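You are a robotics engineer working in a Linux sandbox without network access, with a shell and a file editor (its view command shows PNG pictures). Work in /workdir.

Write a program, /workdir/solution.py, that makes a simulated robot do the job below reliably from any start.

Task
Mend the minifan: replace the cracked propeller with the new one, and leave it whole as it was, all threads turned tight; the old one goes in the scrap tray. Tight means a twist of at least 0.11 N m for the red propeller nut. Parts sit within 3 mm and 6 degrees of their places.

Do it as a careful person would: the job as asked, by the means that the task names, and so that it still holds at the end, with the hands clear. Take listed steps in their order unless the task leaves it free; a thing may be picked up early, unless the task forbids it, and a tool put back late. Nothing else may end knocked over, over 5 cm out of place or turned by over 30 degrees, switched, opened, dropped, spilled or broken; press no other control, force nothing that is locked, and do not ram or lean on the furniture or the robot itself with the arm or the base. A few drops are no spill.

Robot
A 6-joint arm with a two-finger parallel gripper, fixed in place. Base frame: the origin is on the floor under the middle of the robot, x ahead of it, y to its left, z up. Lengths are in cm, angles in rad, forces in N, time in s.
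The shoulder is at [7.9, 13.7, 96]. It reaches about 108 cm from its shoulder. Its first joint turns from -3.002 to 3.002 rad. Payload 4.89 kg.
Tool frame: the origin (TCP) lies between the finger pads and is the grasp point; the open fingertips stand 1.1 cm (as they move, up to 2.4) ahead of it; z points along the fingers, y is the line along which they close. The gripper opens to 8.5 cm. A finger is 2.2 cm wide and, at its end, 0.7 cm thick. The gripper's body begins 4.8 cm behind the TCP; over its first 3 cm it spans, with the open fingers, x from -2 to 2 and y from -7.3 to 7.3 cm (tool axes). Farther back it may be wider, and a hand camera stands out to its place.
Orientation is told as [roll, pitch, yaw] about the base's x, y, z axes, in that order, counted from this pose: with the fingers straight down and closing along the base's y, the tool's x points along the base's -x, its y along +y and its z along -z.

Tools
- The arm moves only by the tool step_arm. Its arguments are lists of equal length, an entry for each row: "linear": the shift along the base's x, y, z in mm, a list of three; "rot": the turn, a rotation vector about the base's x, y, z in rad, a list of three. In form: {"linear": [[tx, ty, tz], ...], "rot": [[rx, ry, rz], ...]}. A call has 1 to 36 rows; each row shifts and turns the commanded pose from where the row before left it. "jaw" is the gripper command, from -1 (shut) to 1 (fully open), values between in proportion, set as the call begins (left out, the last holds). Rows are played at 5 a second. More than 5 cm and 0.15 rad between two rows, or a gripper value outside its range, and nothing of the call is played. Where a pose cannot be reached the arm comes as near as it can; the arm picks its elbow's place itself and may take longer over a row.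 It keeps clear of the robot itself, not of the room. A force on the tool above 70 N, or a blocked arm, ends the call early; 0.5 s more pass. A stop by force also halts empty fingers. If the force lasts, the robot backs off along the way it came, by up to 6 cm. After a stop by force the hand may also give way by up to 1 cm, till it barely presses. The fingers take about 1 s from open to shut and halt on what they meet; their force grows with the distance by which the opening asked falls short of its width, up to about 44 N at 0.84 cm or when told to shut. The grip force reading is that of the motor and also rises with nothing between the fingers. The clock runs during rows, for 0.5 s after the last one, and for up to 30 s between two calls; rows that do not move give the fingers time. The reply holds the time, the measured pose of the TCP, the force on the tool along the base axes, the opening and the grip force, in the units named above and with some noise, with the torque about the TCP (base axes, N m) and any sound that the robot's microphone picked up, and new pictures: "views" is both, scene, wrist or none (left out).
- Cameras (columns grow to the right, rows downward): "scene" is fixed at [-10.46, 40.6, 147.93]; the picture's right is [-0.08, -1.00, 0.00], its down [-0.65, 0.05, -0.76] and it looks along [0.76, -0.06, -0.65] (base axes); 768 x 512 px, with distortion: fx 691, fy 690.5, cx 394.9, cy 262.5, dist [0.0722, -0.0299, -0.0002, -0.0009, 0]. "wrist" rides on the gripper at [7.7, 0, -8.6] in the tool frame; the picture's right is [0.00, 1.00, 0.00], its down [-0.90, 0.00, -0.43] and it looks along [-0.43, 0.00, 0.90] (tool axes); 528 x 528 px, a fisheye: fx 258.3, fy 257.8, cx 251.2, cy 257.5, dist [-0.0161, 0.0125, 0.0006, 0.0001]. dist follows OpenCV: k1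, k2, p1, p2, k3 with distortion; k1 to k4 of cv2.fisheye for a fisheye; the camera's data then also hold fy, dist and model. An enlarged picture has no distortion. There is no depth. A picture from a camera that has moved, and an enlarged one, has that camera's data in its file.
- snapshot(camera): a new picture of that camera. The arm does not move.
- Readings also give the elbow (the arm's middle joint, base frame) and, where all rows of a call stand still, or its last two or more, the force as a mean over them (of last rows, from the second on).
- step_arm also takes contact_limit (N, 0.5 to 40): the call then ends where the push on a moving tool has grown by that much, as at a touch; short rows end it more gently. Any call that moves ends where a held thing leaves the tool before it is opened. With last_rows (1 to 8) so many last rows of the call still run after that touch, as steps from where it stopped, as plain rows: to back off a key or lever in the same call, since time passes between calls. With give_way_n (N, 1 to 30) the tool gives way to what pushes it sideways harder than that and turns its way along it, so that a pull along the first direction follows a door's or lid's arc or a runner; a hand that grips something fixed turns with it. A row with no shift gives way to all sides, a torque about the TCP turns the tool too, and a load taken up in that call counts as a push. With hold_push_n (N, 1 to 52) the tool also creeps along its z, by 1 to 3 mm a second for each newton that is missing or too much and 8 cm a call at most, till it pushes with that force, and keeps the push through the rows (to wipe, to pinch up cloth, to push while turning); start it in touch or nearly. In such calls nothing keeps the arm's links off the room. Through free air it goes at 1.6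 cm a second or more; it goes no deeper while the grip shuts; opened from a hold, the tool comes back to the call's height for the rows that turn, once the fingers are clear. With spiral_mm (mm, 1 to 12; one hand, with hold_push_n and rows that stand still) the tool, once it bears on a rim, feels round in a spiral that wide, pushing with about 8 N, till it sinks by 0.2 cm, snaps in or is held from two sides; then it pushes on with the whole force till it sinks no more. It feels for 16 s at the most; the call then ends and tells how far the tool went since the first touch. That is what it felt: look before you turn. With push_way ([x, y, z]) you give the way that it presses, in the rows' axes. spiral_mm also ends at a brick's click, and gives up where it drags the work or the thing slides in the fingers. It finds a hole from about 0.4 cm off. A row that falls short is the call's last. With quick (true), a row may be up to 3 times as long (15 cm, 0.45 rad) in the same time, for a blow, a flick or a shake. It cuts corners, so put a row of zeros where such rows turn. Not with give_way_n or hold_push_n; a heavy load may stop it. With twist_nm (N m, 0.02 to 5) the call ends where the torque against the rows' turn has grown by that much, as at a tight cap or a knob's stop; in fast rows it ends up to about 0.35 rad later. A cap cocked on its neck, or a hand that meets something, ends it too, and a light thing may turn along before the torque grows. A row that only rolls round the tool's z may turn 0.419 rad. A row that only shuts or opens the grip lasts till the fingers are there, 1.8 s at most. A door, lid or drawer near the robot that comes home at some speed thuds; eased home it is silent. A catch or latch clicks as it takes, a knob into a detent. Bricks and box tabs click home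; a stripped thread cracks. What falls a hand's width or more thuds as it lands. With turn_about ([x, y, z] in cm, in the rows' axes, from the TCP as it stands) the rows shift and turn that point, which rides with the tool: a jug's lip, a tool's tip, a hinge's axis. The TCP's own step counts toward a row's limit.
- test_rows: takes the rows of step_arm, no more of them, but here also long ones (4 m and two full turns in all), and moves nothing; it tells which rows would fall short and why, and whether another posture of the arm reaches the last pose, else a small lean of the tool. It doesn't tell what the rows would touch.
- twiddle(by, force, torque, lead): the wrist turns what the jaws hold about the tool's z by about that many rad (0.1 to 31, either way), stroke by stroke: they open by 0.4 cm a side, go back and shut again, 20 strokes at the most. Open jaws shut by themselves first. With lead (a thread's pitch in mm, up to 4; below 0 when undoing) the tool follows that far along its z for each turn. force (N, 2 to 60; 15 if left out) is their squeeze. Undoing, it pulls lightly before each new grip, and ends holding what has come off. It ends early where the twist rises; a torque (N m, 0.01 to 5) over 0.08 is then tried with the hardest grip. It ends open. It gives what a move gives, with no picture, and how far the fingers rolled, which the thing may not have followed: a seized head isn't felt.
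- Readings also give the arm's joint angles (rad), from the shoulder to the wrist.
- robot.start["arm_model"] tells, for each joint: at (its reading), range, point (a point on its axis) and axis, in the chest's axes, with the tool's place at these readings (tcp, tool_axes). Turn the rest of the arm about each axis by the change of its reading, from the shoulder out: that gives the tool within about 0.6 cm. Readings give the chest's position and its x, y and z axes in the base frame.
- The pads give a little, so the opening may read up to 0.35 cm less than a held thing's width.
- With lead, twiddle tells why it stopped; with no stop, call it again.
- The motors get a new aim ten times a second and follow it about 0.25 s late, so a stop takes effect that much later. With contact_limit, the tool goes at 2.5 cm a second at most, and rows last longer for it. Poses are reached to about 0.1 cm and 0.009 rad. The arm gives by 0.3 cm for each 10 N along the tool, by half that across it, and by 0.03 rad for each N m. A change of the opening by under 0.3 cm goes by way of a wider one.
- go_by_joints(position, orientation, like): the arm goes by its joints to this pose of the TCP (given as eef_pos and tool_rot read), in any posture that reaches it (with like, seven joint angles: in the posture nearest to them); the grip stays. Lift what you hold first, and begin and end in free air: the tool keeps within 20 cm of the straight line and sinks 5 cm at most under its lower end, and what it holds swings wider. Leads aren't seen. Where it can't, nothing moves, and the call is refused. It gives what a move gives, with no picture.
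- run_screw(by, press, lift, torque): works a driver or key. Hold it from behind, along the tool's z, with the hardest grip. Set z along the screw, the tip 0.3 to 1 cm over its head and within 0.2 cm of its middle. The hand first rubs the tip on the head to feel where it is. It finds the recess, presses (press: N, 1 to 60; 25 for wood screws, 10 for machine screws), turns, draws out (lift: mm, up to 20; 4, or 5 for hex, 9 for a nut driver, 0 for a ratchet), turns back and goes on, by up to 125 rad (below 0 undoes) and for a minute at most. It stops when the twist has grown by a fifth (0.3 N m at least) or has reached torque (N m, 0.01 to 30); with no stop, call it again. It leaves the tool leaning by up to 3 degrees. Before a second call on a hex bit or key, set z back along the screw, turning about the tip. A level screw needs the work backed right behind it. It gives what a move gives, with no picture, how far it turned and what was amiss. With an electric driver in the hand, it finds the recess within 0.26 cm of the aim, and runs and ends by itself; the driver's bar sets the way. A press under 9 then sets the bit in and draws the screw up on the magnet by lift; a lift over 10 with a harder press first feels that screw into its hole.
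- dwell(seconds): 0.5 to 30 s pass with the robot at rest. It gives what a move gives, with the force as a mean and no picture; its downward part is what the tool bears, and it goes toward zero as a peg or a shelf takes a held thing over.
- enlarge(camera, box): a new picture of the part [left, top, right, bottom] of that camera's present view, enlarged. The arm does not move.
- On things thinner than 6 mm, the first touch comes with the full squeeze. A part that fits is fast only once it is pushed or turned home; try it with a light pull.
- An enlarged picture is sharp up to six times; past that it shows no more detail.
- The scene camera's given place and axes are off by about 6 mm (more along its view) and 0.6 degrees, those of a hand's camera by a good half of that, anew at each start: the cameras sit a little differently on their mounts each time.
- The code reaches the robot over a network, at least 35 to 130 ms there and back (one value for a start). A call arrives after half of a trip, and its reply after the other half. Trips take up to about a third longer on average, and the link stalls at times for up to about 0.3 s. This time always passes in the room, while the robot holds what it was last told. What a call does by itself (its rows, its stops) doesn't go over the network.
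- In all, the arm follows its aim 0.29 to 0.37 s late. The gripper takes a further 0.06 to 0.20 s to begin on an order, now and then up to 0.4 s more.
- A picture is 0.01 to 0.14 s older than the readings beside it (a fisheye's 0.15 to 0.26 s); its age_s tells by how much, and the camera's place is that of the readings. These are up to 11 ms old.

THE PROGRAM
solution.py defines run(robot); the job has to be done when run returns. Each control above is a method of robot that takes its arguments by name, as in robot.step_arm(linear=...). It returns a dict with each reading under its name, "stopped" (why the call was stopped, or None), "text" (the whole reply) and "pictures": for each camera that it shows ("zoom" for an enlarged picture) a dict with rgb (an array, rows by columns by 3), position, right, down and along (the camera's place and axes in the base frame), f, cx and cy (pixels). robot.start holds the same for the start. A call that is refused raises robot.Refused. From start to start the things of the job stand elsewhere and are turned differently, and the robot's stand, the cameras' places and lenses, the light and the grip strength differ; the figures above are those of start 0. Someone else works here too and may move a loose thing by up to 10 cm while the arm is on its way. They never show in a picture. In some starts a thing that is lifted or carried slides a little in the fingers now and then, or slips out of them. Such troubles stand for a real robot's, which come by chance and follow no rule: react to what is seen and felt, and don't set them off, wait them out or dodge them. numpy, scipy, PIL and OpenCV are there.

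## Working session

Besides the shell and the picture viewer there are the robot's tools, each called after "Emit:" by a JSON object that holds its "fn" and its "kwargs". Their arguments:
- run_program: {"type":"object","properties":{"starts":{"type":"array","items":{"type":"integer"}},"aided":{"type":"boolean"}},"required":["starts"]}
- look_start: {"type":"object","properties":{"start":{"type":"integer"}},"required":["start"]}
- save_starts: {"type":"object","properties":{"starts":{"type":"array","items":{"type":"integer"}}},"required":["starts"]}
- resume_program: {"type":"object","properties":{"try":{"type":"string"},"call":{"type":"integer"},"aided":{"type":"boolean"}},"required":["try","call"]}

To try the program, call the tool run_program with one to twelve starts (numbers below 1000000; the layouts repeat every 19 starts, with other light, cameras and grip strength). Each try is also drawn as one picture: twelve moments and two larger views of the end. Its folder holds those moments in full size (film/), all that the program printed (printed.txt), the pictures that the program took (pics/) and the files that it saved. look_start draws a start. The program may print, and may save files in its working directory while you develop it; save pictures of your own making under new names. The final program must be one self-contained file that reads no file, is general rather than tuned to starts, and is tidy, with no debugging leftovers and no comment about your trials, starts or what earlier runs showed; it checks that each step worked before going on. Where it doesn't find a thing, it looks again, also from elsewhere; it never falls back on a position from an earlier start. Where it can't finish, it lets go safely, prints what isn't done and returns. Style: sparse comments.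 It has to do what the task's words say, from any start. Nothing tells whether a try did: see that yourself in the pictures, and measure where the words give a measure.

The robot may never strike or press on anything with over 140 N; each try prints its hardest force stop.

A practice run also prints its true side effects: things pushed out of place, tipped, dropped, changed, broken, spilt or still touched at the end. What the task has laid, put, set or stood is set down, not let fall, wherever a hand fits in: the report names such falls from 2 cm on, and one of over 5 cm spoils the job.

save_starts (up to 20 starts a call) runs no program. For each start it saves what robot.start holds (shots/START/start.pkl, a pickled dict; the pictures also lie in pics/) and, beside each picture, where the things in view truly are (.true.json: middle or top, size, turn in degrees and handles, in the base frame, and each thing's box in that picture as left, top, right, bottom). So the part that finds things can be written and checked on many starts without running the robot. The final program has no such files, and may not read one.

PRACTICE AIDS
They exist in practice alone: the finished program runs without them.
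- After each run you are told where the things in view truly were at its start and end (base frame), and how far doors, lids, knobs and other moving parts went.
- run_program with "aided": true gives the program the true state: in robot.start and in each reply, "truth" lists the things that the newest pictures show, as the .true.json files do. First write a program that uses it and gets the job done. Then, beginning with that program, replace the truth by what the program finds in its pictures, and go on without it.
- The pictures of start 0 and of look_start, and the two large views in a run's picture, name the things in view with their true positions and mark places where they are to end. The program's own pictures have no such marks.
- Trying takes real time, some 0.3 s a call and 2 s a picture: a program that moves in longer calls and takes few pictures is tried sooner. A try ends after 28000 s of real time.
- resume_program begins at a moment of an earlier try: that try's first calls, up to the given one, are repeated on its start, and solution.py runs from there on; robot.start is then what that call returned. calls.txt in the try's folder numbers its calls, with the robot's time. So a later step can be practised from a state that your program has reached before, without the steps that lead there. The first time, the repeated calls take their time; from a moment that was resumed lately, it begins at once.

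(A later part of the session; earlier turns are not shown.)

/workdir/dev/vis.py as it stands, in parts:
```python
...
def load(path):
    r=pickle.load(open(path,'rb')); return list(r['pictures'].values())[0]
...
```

View /tmp/a.png

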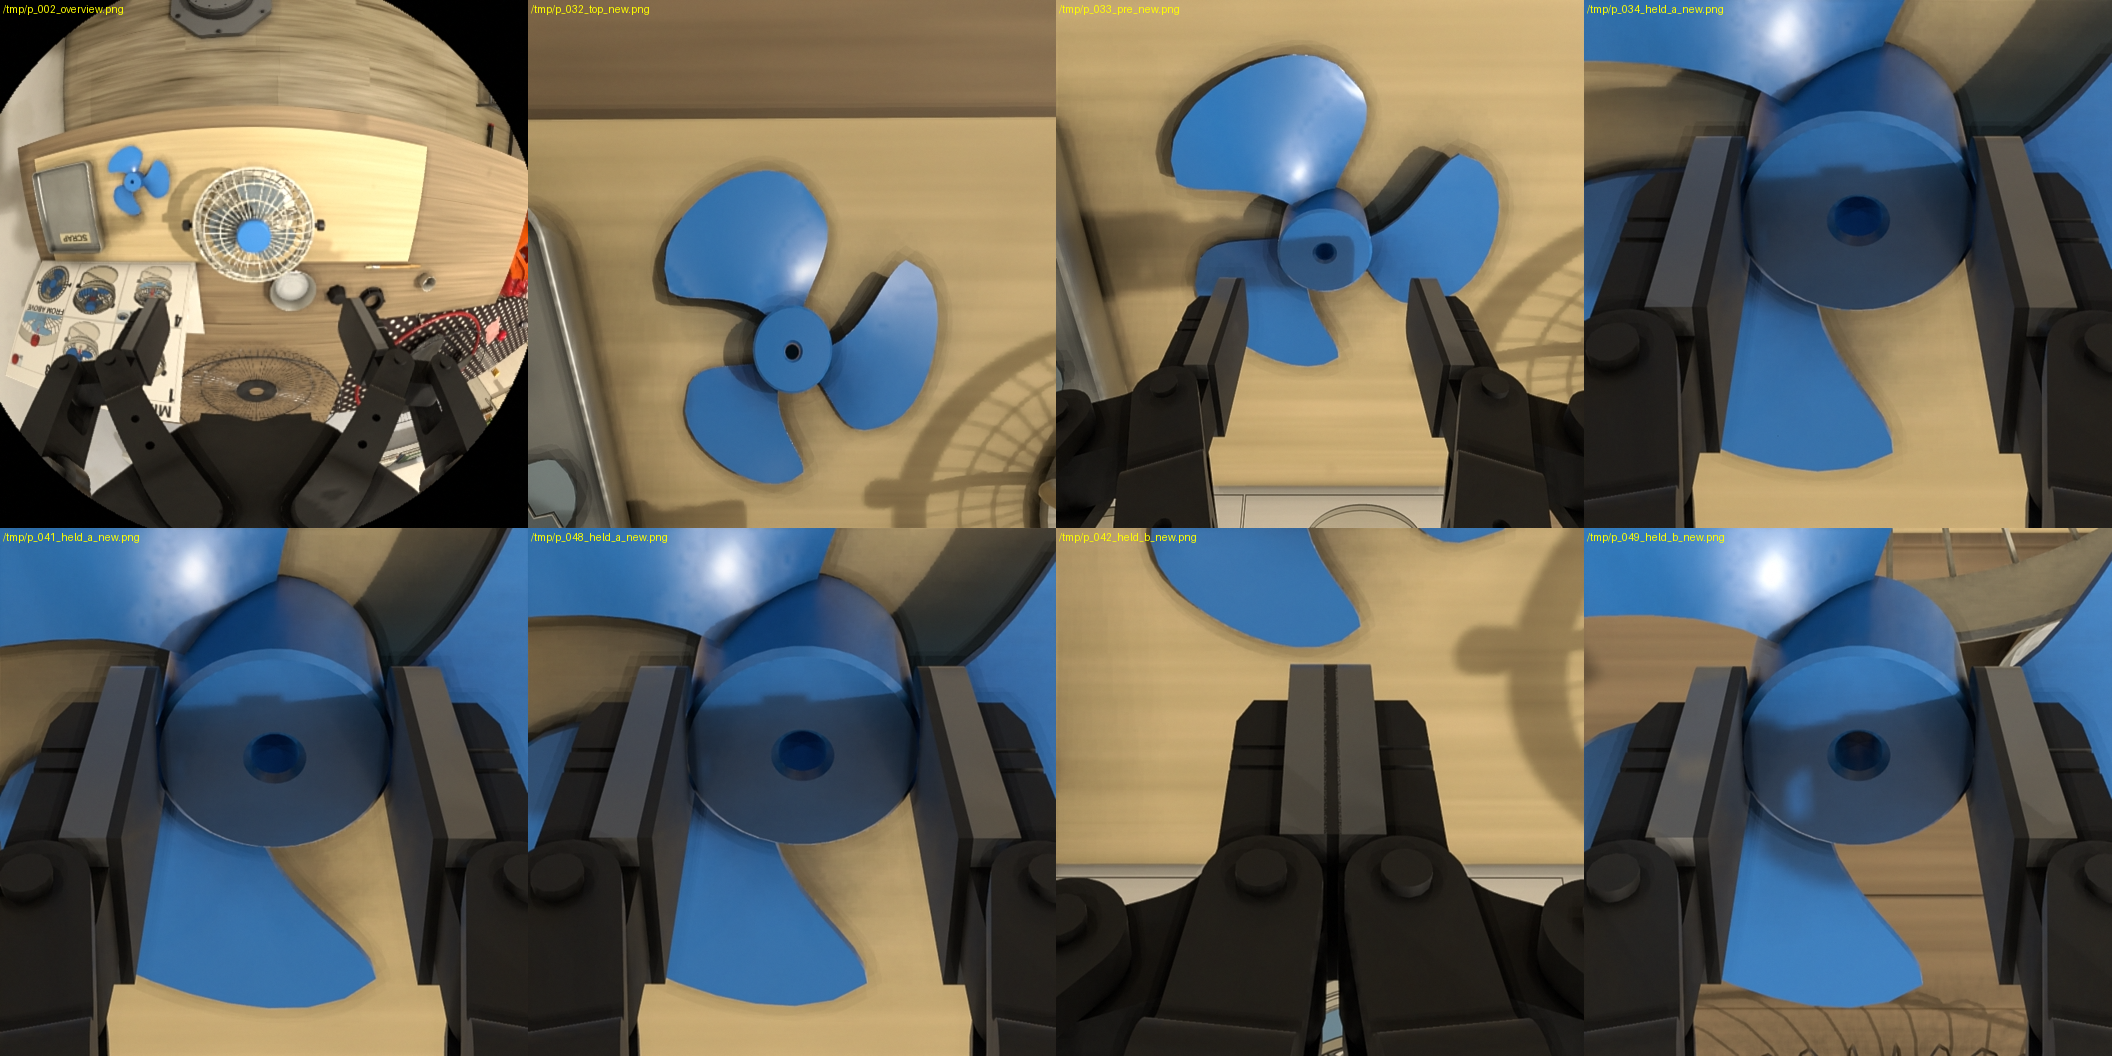

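```bash
cd /workdir; cat > dev/pm.py <<'EOF'
import sys,pickle,glob
from PIL import Image, ImageDraw
out=sys.argv[1]; cols=int(sys.argv[2]); size=int(sys.argv[3]); fs=sys.argv[4:]
W=Image.new('RGB',(size*cols,size*((len(fs)+cols-1)//cols)))
for k,f in enumerate(fs):
    p=list(pickle.load(open(f,'rb'))['pictures'].values())[-1]
    i=Image.fromarray(p['rgb']); i.thumbnail((size,size))
    W.paste(i,(size*(k%cols),size*(k//cols))); ImageDraw.Draw(W).text((size*(k%cols)+3,size*(k//cols)+3),f[-40:],fill=(255,255,0))
W.save(out)
EOF
cd runs/010_start2; python3 ../../dev/pm.py /tmp/a.png 5 380 00[3-9]_cal.pkl 010_cal.pkl *pre_small.pkl 014* 018* 019* 020* 024* 025* 02[79]* 030* 036* 037* 038* 056* 057*
```

```text
(no output)
```

View /tmp/a.png

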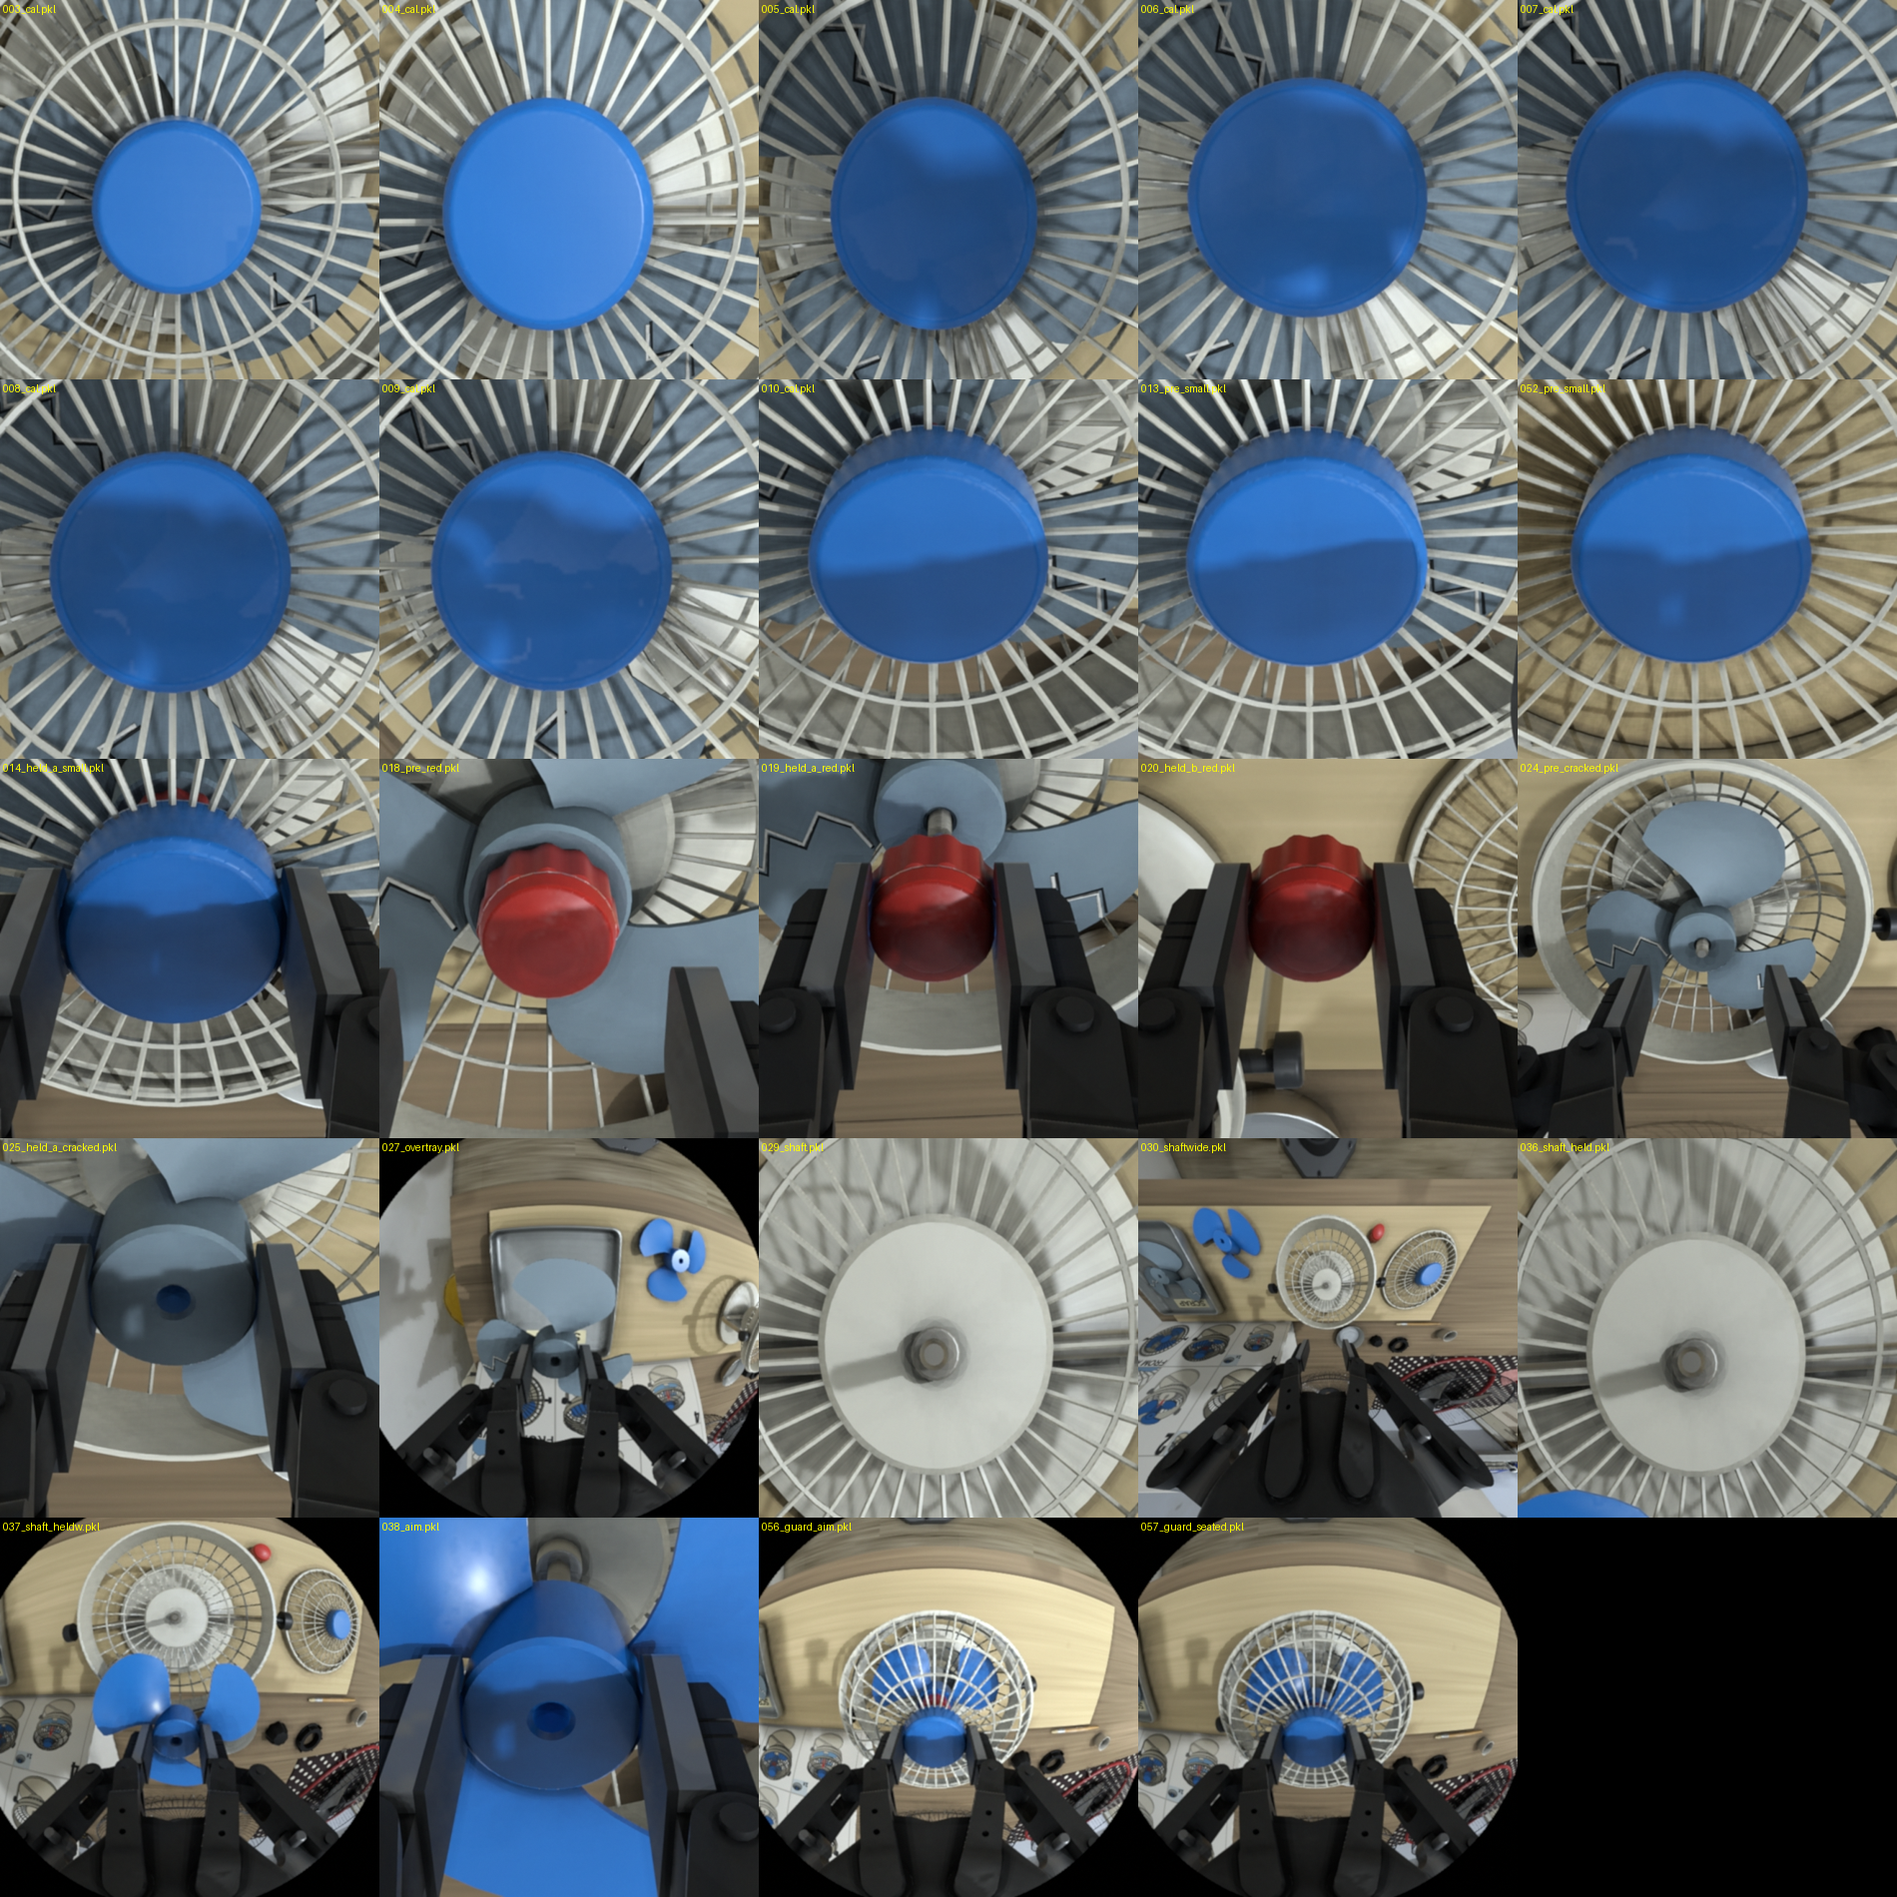

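```bash
cd /workdir; ls; ls dev runs; cat dev/a1.py
```

```text
dev
pics
runs
shots
solution.py
start0
dev:
a1.py
base.py
e1.py
e2.py
e3.py
e4.py
e5.py
e6.py
e7.py
e8.py
lg.py
mont.py
pm.py
vis.py

runs:
002_start0
003_start0
004_start0
005_start0
006_start0
007_start0
008_start0
009_start0
010_start1
010_start2
import numpy as np, cv2, pickle
from scipy.spatial.transform import Rotation as Rot
U = np.array([1, -1, 0]) / 2 ** .5; V = np.array([1, 1, 0]) / 2 ** .5; Z = np.array([0, 0, 1.])
Y0 = np.pi / 4
SKIP = ('t','eef_pos','tool_rot','wrist_force','wrist_torque','width','grip_force','joint angles','elbow','chest position','chest axes','stopped')
def axes(c): return np.array([c['right'],c['down'],c['along']],float)
def project(c,P):
    q=(np.asarray(P,float)-np.asarray(c['position']))@axes(c).T
    x,y,z=q[...,0],q[...,1],q[...,2]
    r=np.hypot(x,y)+1e-12; th=np.arctan2(r,z); k=c['dist']
    t=th*(1+k[0]*th**2+k[1]*th**4+k[2]*th**6+k[3]*th**8); u,v=x/r*t,y/r*t
    return np.stack([c['cx']+c['f']*u,c['cy']+c.get('fy',c['f'])*v],-1)
def frame(r): return Rot.from_euler('xyz', r['tool_rot']).as_matrix() @ np.diag([-1., 1, -1])
class Arm:
    def __init__(s, robot):
        s.r = robot; s.last = robot.start; s.n = 0
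        c = robot.start['pictures']['wrist']; T = frame(s.last)
        s.cam = dict(c); s.cp = T.T @ (c['position'] - s.p); s.ca = axes(c) @ T
    @property
    def p(s): return np.array(s.last['eef_pos'], float)
    @property
    def R(s): return Rot.from_euler('xyz', s.last['tool_rot'])
    def show(s, tag=''):
        l = s.last
        print(tag, l['t'], l['eef_pos'], l['tool_rot'], 'F', l['wrist_force'], 'T', l['wrist_torque'], 'w', l['width'], 'g', l['grip_force'], (l['stopped'] or '')[:90], [x for x in l['text'].split('\n') if not x.split(':')[0] in SKIP and not x.startswith(('joints allow', 'stopped'))])
    def rows(s, d, w, n, still=0, tag='go', **kw):
        rows = [(np.asarray(d) * 10 / n, np.asarray(w) / n)] * n + [(np.zeros(3), np.zeros(3))] * still
        while rows:
            c, rows = rows[:36], rows[36:]
            s.last = s.r.step_arm(linear=[list(map(float, a)) for a, b in c], rot=[list(map(float, b)) for a, b in c], **kw)
            if s.last['stopped']: break
        s.show(tag)
        return s.last
    def go(s, p=None, rpy=None, step=4.5, rstep=0.14, **kw):
        p = s.p if p is None else np.array(p, float)
        R = s.R if rpy is None else rpy if isinstance(rpy, Rot) else Rot.from_euler('xyz', [0, 0, rpy])
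        d = p - s.p; w = (R * s.R.inv()).as_rotvec()
        return s.rows(d, w, int(max(1, np.ceil(np.linalg.norm(d) / step), np.ceil(np.linalg.norm(w) / rstep))), **kw)
    def exact(s, p, yaw):
        for i in range(4):
            s.go(p, yaw, still=1)
            if np.linalg.norm((p - s.p)[:2]) < 0.07: break
    def jaw(s, w):
        return s.rows(Z * 0, Z * 0, 1, tag='jaw', jaw=float(np.clip(w / 8.5 * 2 - 1, -1, 1)))
    def spin(s, a, dz=0., rate=0.4, **kw):
        return s.rows(Z * dz, frame(s.last)[:, 2] * -a, int(np.ceil(abs(a) / rate)), tag='spin', **kw)
    def keep(s, name, rep):
        s.n += 1
        pickle.dump(rep, open('%03d_%s.pkl' % (s.n, name), 'wb'))
        s.T = {t['name']: t for t in rep['truth']}
        print('PIC', s.n, name, [(k[:9], t.get('centre', t.get('top')), t.get('yaw'), t.get('tilt')) for k, t in s.T.items() if any(x in k for x in ('propeller', 'wire guard', 'desk minifan', 'scrap'))])
        return rep
    def snap(s, name, cam='wrist'): return s.keep(name, s.r.snapshot(camera=cam))
    def zoom(s, name, P, rad):
        T = frame(s.last); c = dict(s.cam); c['position'] = s.p + T @ s.cp
        c['right'], c['down'], c['along'] = s.ca @ T.T
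        u = project(c, P); h = float(np.clip(258 * rad / np.linalg.norm(P - c['position']) * 1.1, 44, 150))
        u = np.clip(u, h, 528 - h)
        return s.keep(name, s.r.enlarge(camera='wrist', box=[int(u[0] - h), int(u[1] - h), int(u[0] + h), int(u[1] + h)]))
    def above(s, P, h, yaw=Y0):
        s.go(P + Z * (h - 8.6) + 7.7 * np.array([np.cos(yaw), np.sin(yaw), 0]), yaw, still=2)
    def where(s, name):
        t = s.T[name]; c = np.array(t['centre'])
        if name.endswith(' propeller'):
            c = c - Rot.from_euler('z', t['yaw'] + 45, degrees=True).apply([-0.07, -0.37, 0])
        c[2] = t['foot_top_z'][1]
        return c

def pick(a, name, rad, opening, rise, safe, yaw=Y0, lift=True):
    for k in range(3):
        a.snap('ov')
        P = a.where(name)
        a.go(np.r_[a.p[:2], max(safe, a.p[2])])
        a.go(np.r_[P[:2], safe], Y0)
        a.above(P, 16)
        a.zoom('top_' + name.split()[0], P, rad)
        Q = a.where(name)
        if np.linalg.norm(Q - P) > 0.3:
            print('MOVED', name, P, Q); continue
        a.go(P + Z * (rise + 3.5), yaw, still=2, jaw=opening / 8.5 * 2 - 1)
        a.zoom('pre_' + name.split()[0], P, rad)
        Q = a.where(name)
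        if np.linalg.norm(Q - P) > 0.3:
            print('MOVED2', name, P, Q); continue
        a.go(P + Z * rise, yaw, contact_limit=8)
        a.exact(P + Z * rise, yaw)
        a.jaw(0)
        if a.last['width'] > 2: return P
        print('MISSED', name); a.jaw(opening)
    raise SystemError('no pick')

class Lost(Exception): pass
def held(a, tag, name):
    a.rows(Z * 0, Z * 0, 1)
    a.zoom('held_' + tag, a.p - Z, 3)
    if name in a.T: print('HELD', name, np.round(a.where(name) - a.p, 2), a.T[name]['yaw'], a.T[name]['tilt'])
    if a.last['width'] < 2:
        print('LOST', name); a.snap('lost', 'scene'); a.jaw(8.5); a.go(np.r_[a.p[:2], 97], still=3); a.snap('lost'); raise Lost()

def carry(a, name, z, xy, yaw=Y0):
    held(a, 'a_' + name.split()[0], name)
    a.go(np.r_[a.p[:2], z])
    if a.last['width'] > 2: a.go(np.r_[xy[:2], z], yaw)
    held(a, 'b_' + name.split()[0], name)

def setdown(a, name, floor, opening, lim=4):
    off = a.p[2] - a.T[name]['foot_top_z'][0]
    a.go(np.r_[a.p[:2], floor + off + 0.8])
    a.go(np.r_[a.p[:2], floor + off - 0.8], step=0.2, contact_limit=lim)
    a.jaw(opening)
    a.go(a.p + Z * 5)

def retry(f):
    for k in range(3):
        try: return f()
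        except Lost: pass

def run(robot):
    a = Arm(robot); a.keep('start', robot.start)
    G, N, O, W = 'small wire guard', 'red propeller nut', 'cracked propeller', 'new propeller'
    K = a.where(G); tray = np.array(a.T['scrap tray']['top'])
    a.go(np.r_[K[:2] - 4 * V[:2], 109], Y0, still=2); a.snap('overview')
    K = a.where(G)
    for i, (yaw, tilt, h, off) in enumerate([(0, 0, 24, 0), (0, 0, 14, 0), (1.3, 0, 14, 0), (1.3, 0.4, 15, 0), (0, 0.44, 15, 0), (-1.3, 0.4, 15, 0), (-1.3, 0, 14, 0), (0, 0, 13, 7.7)]):
        R = Rot.from_euler('z', Y0 + yaw) * Rot.from_euler('y', tilt)
        T = R.as_matrix() @ np.diag([-1., 1, -1])
        a.go(K + Z * h - T @ a.cp - off * V, R, still=2)
        a.zoom('cal', K, 3)
    def guard_off():
        P = pick(a, G, 3, 6.5, 1.0, 96)
        carry(a, G, 91.5, K - 23 * U - 2 * V)
        setdown(a, G, 72.9, 6.5)
    retry(guard_off)
    P = pick(a, N, 3, 4.2, 0.8, 93, lift=False)
    a.jaw(4.2)
    j1 = a.last['joint angles'][0]
    for k in range(12):
        a.spin(a.last['joint angles'][6] - 2.8)
        a.jaw(0)
        if k == 0:
            a.spin(0.4, rate=0.05); a.spin(5.2, 0.089)
        else: a.spin(5.6, 0.089)
        z0 = a.p[2]
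        a.rows(Z * 0.5, Z * 0, 5, tag='pull', contact_limit=3, still=3)
        if not a.last['stopped']: break
        a.rows(Z * (z0 - a.p[2]), Z * 0, 1, tag='back')
        a.jaw(4.2)
    a.go(a.p + Z * 1.5); a.spin(a.last['joint angles'][6])
    first = [True]
    def nut_off():
        if not first[0]: pick(a, N, 3, 4.2, 0.8, 93)
        first[0] = False
        carry(a, N, 88.5, K - 11 * U - 10 * V)
        setdown(a, N, 72.9, 4.2, 3)
    retry(nut_off)
    a.jaw(8.5); a.go(np.r_[a.p[:2], 100]); a.go(np.r_[tray[:2] - 10 * U[:2] - 4 * V[:2], 102], Y0, still=2); a.snap('trayview')
    def old_off():
        pick(a, O, 7, 4.8, 1.4, 93)
        a.go(a.p + Z * 3.5, step=0.5, contact_limit=10)
        carry(a, O, 89.5, np.array(a.T['scrap tray'].get('top', a.T['scrap tray'].get('centre'))) if 'scrap tray' in a.T else tray)
        a.snap('overtray')
        setdown(a, O, 73.3, 4.8, 3)
    retry(old_off)
    a.go(np.r_[a.p[:2], 93]); a.snap('afterdrop'); a.above(a.where('desk minifan'), 16); S = a.where('desk minifan'); a.zoom('shaft', S, 3); a.zoom('shaftwide', S, 10)
    def new_on():
        pick(a, W, 7, 4.8, 1.4, 93)
        carry(a, W, 89.5, S + 7.7 * V)
        a.zoom('shaft_held', S, 3); a.snap('shaft_heldw')
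        F = a.where('desk minifan'); off = a.where(W) - a.p
        a.exact(np.r_[F[:2] - off[:2], 88.3], Y0)
        a.zoom('aim', a.p - Z * 2, 3)
        a.go(a.p - Z * 4.5, step=0.3, contact_limit=7)
        held(a, 'c_new', W)
        a.jaw(4.8); a.go(a.p + Z * 6)
    retry(new_on)
    a.above(a.where('desk minifan'), 16); a.zoom('newseated', a.where(W), 3); a.zoom('newseatedw', a.where(W), 10)
    def nut_on():
        pick(a, N, 3, 4.2, 0.8, 93)
        carry(a, N, 89, a.where('desk minifan') if 'desk minifan' in a.T else S)
        F = a.where('desk minifan'); off = a.where(N) - a.p
        a.spin(a.last['joint angles'][6] + 2.8)
        held(a, 'c_red', N); off = a.where(N) - a.p
        a.exact(np.r_[F[:2] - off[:2], 87.4], a.last['tool_rot'][2])
        a.go(a.p - Z * 2, step=0.1, contact_limit=3)
        held(a, 'd_red', N)
    retry(nut_on)
    for k in range(10):
        if k:
            a.jaw(4.2); a.spin(a.last['joint angles'][6] + 2.8); a.jaw(0)
        a.spin(-5.6, -0.089, rate=0.4 if k < 5 else 0.16, twist_nm=0.1)
        if a.last['stopped']:
            a.zoom('stop', a.p - Z, 3)
            if a.where(N)[2] < 85.15: break
    for k in range(25):
        a.spin(-0.025, still=1)
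        if a.last['wrist_torque'][2] > 0.24: break
    a.jaw(4.2); a.go(a.p + Z * 6); a.spin(a.last['joint angles'][6])
    def guard_on():
        pick(a, G, 3, 6.5, 1.0, 93)
        carry(a, G, 91.5, S + 10 * V)
        a.snap('fan_held')
        F = a.where('desk minifan'); off = a.where(G) - a.p
        a.go(np.r_[F[:2], 91.5]); a.exact(np.r_[F[:2] - off[:2], 89.8], Y0)
        a.snap('guard_aim')
        a.go(a.p - Z * 2.4, step=0.15, contact_limit=12)
        a.snap('guard_seated')
        a.jaw(6.5); a.go(a.p + Z * 10)
    retry(guard_on)
    a.snap('end')
```

```bash
cd /workdir; cat dev/vis.py dev/pm.py dev/mont.py dev/lg.py; ls runs/010_start1 | head -100
```

```text
import numpy as np, cv2, pickle
def load(path):
    r=pickle.load(open(path,'rb')); return list(r['pictures'].values())[0]
def axes(c): return np.array([c['right'],c['down'],c['along']],float)
def project(c,P):
    q=(np.asarray(P,float)-np.asarray(c['position']))@axes(c).T
    x,y,z=q[...,0],q[...,1],q[...,2]
    m=c.get('model')
    if m=='fisheye':
        r=np.hypot(x,y)+1e-12; th=np.arctan2(r,z); k=c['dist']
        t=th*(1+k[0]*th**2+k[1]*th**4+k[2]*th**6+k[3]*th**8); u,v=x/r*t,y/r*t
    else:
        u,v=x/z,y/z
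        if m=='radial':
            k1,k2,p1,p2,k3=c['dist']; r2=u*u+v*v; g=1+k1*r2+k2*r2**2+k3*r2**3
            u,v=u*g+2*p1*u*v+p2*(r2+2*u*u), v*g+p1*(r2+2*v*v)+2*p2*u*v
    return np.stack([c['cx']+c['f']*u,c['cy']+c.get('fy',c['f'])*v],-1)
def ray(c,px):
    px=np.asarray(px,float)
    K=np.array([[c['f'],0,c['cx']],[0,c.get('fy',c['f']),c['cy']],[0,0,1]])
    p=px.reshape(-1,1,2); m=c.get('model')
    if m=='fisheye': n=cv2.fisheye.undistortPoints(p,K,np.array(c['dist'],float))
    else: n=cv2.undistortPoints(p,K,np.array(c['dist'],float) if m=='radial' else None)
    d=np.c_[n.reshape(-1,2),np.ones(len(p))]@axes(c)
    d/=np.linalg.norm(d,axis=1,keepdims=True)
    return d.reshape(px.shape[:-1]+(3,))
def onplane(c,px,z):
    d=ray(c,px); o=np.asarray(c['position'])
    return o+d*((z-o[2])/d[...,2])[...,None]
def ortho(c,cen,z,half,res):
    n=int(2*half/res); g=(np.arange(n)-(n-1)/2)*res
    X,Y=np.meshgrid(cen[0]+g,cen[1]-g)
    px=project(c,np.stack([X,Y,np.full_like(X,z)],-1)).astype(np.float32)
    return cv2.remap(c['rgb'],px[...,0],px[...,1],cv2.INTER_LINEAR)
import sys,pickle,glob
from PIL import Image, ImageDraw
out=sys.argv[1]; cols=int(sys.argv[2]); size=int(sys.argv[3]); fs=sys.argv[4:]
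W=Image.new('RGB',(size*cols,size*((len(fs)+cols-1)//cols)))
for k,f in enumerate(fs):
    p=list(pickle.load(open(f,'rb'))['pictures'].values())[-1]
    i=Image.fromarray(p['rgb']); i.thumbnail((size,size))
    W.paste(i,(size*(k%cols),size*(k//cols))); ImageDraw.Draw(W).text((size*(k%cols)+3,size*(k//cols)+3),f[-40:],fill=(255,255,0))
W.save(out)
import sys
from PIL import Image, ImageDraw
out=sys.argv[1]; cols=int(sys.argv[2]); fs=sys.argv[3:]
ims=[Image.open(f).convert('RGB') for f in fs]
w=max(i.width for i in ims); h=max(i.height for i in ims)
W=Image.new('RGB',(w*cols,h*((len(ims)+cols-1)//cols)))
for k,i in enumerate(ims):
    W.paste(i,(w*(k%cols),h*(k//cols))); ImageDraw.Draw(W).text((w*(k%cols)+3,h*(k//cols)+3),'/'.join(fs[k].split('/')[-3:]),fill=(255,255,0))
W.save(out)
import sys,re
for l in open(sys.argv[1]):
    l=l.rstrip()
    if l.startswith('PIC'):
        l=re.sub(r"\('scrap tra'.*?\), ?",'',l).replace("'","").replace(', ',',')
    else:
        l=l.replace(', ',',').replace("the force on the tool changed by as much as was asked; the commanded po",'F').replace("'mean force: ",'m').replace("'stops so far: 1,the hardest at 70 N'",'')
    print(l[:230])
001_start.pkl
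002_overview.pkl
003_cal.pkl
004_cal.pkl
005_cal.pkl
006_cal.pkl
007_cal.pkl
008_cal.pkl
009_cal.pkl
010_cal.pkl
011_ov.pkl
012_top_small.pkl
013_pre_small.pkl
014_held_a_small.pkl
015_held_b_small.pkl
016_ov.pkl
017_top_red.pkl
018_pre_red.pkl
019_held_a_red.pkl
020_held_b_red.pkl
021_trayview.pkl
022_ov.pkl
023_top_cracked.pkl
024_pre_cracked.pkl
025_held_a_cracked.pkl
026_held_b_cracked.pkl
027_overtray.pkl
028_afterdrop.pkl
029_shaft.pkl
030_shaftwide.pkl
031_ov.pkl
032_top_new.pkl
033_pre_new.pkl
034_held_a_new.pkl
035_held_b_new.pkl
036_lost.pkl
037_lost.pkl
038_ov.pkl
039_top_new.pkl
040_pre_new.pkl
041_held_a_new.pkl
042_held_b_new.pkl
043_lost.pkl
044_lost.pkl
045_ov.pkl
046_top_new.pkl
047_pre_new.pkl
048_held_a_new.pkl
049_held_b_new.pkl
050_shaft_held.pkl
051_shaft_heldw.pkl
052_aim.pkl
053_held_c_new.pkl
054_newseated.pkl
055_newseatedw.pkl
056_ov.pkl
057_top_red.pkl
058_pre_red.pkl
059_held_a_red.pkl
060_held_b_red.pkl
061_held_c_red.pkl
062_held_d_red.pkl
063_stop.pkl
064_ov.pkl
065_top_small.pkl
066_pre_small.pkl
067_held_a_small.pkl
068_held_b_small.pkl
069_fan_held.pkl
070_guard_aim.pkl
071_guard_seated.pkl
072_end.pkl
calls.txt
film
film.png
pics
printed.txt
solution.py
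```

```bash
cd /workdir; python dev/pm.py /tmp/m1.png 5 380 runs/010_start1/0{01,02,11,12,13,14,15,16,17,18,19,20,21,22,23,24,25,26,27,28}_*.pkl; python dev/pm.py /tmp/m2.png 5 380 runs/010_start1/0{29,30,31,32,33,34,35,36,37,49,50,51,52,53,54,55,57,58,61,62}_*.pkl
```

```text
(no output)
```

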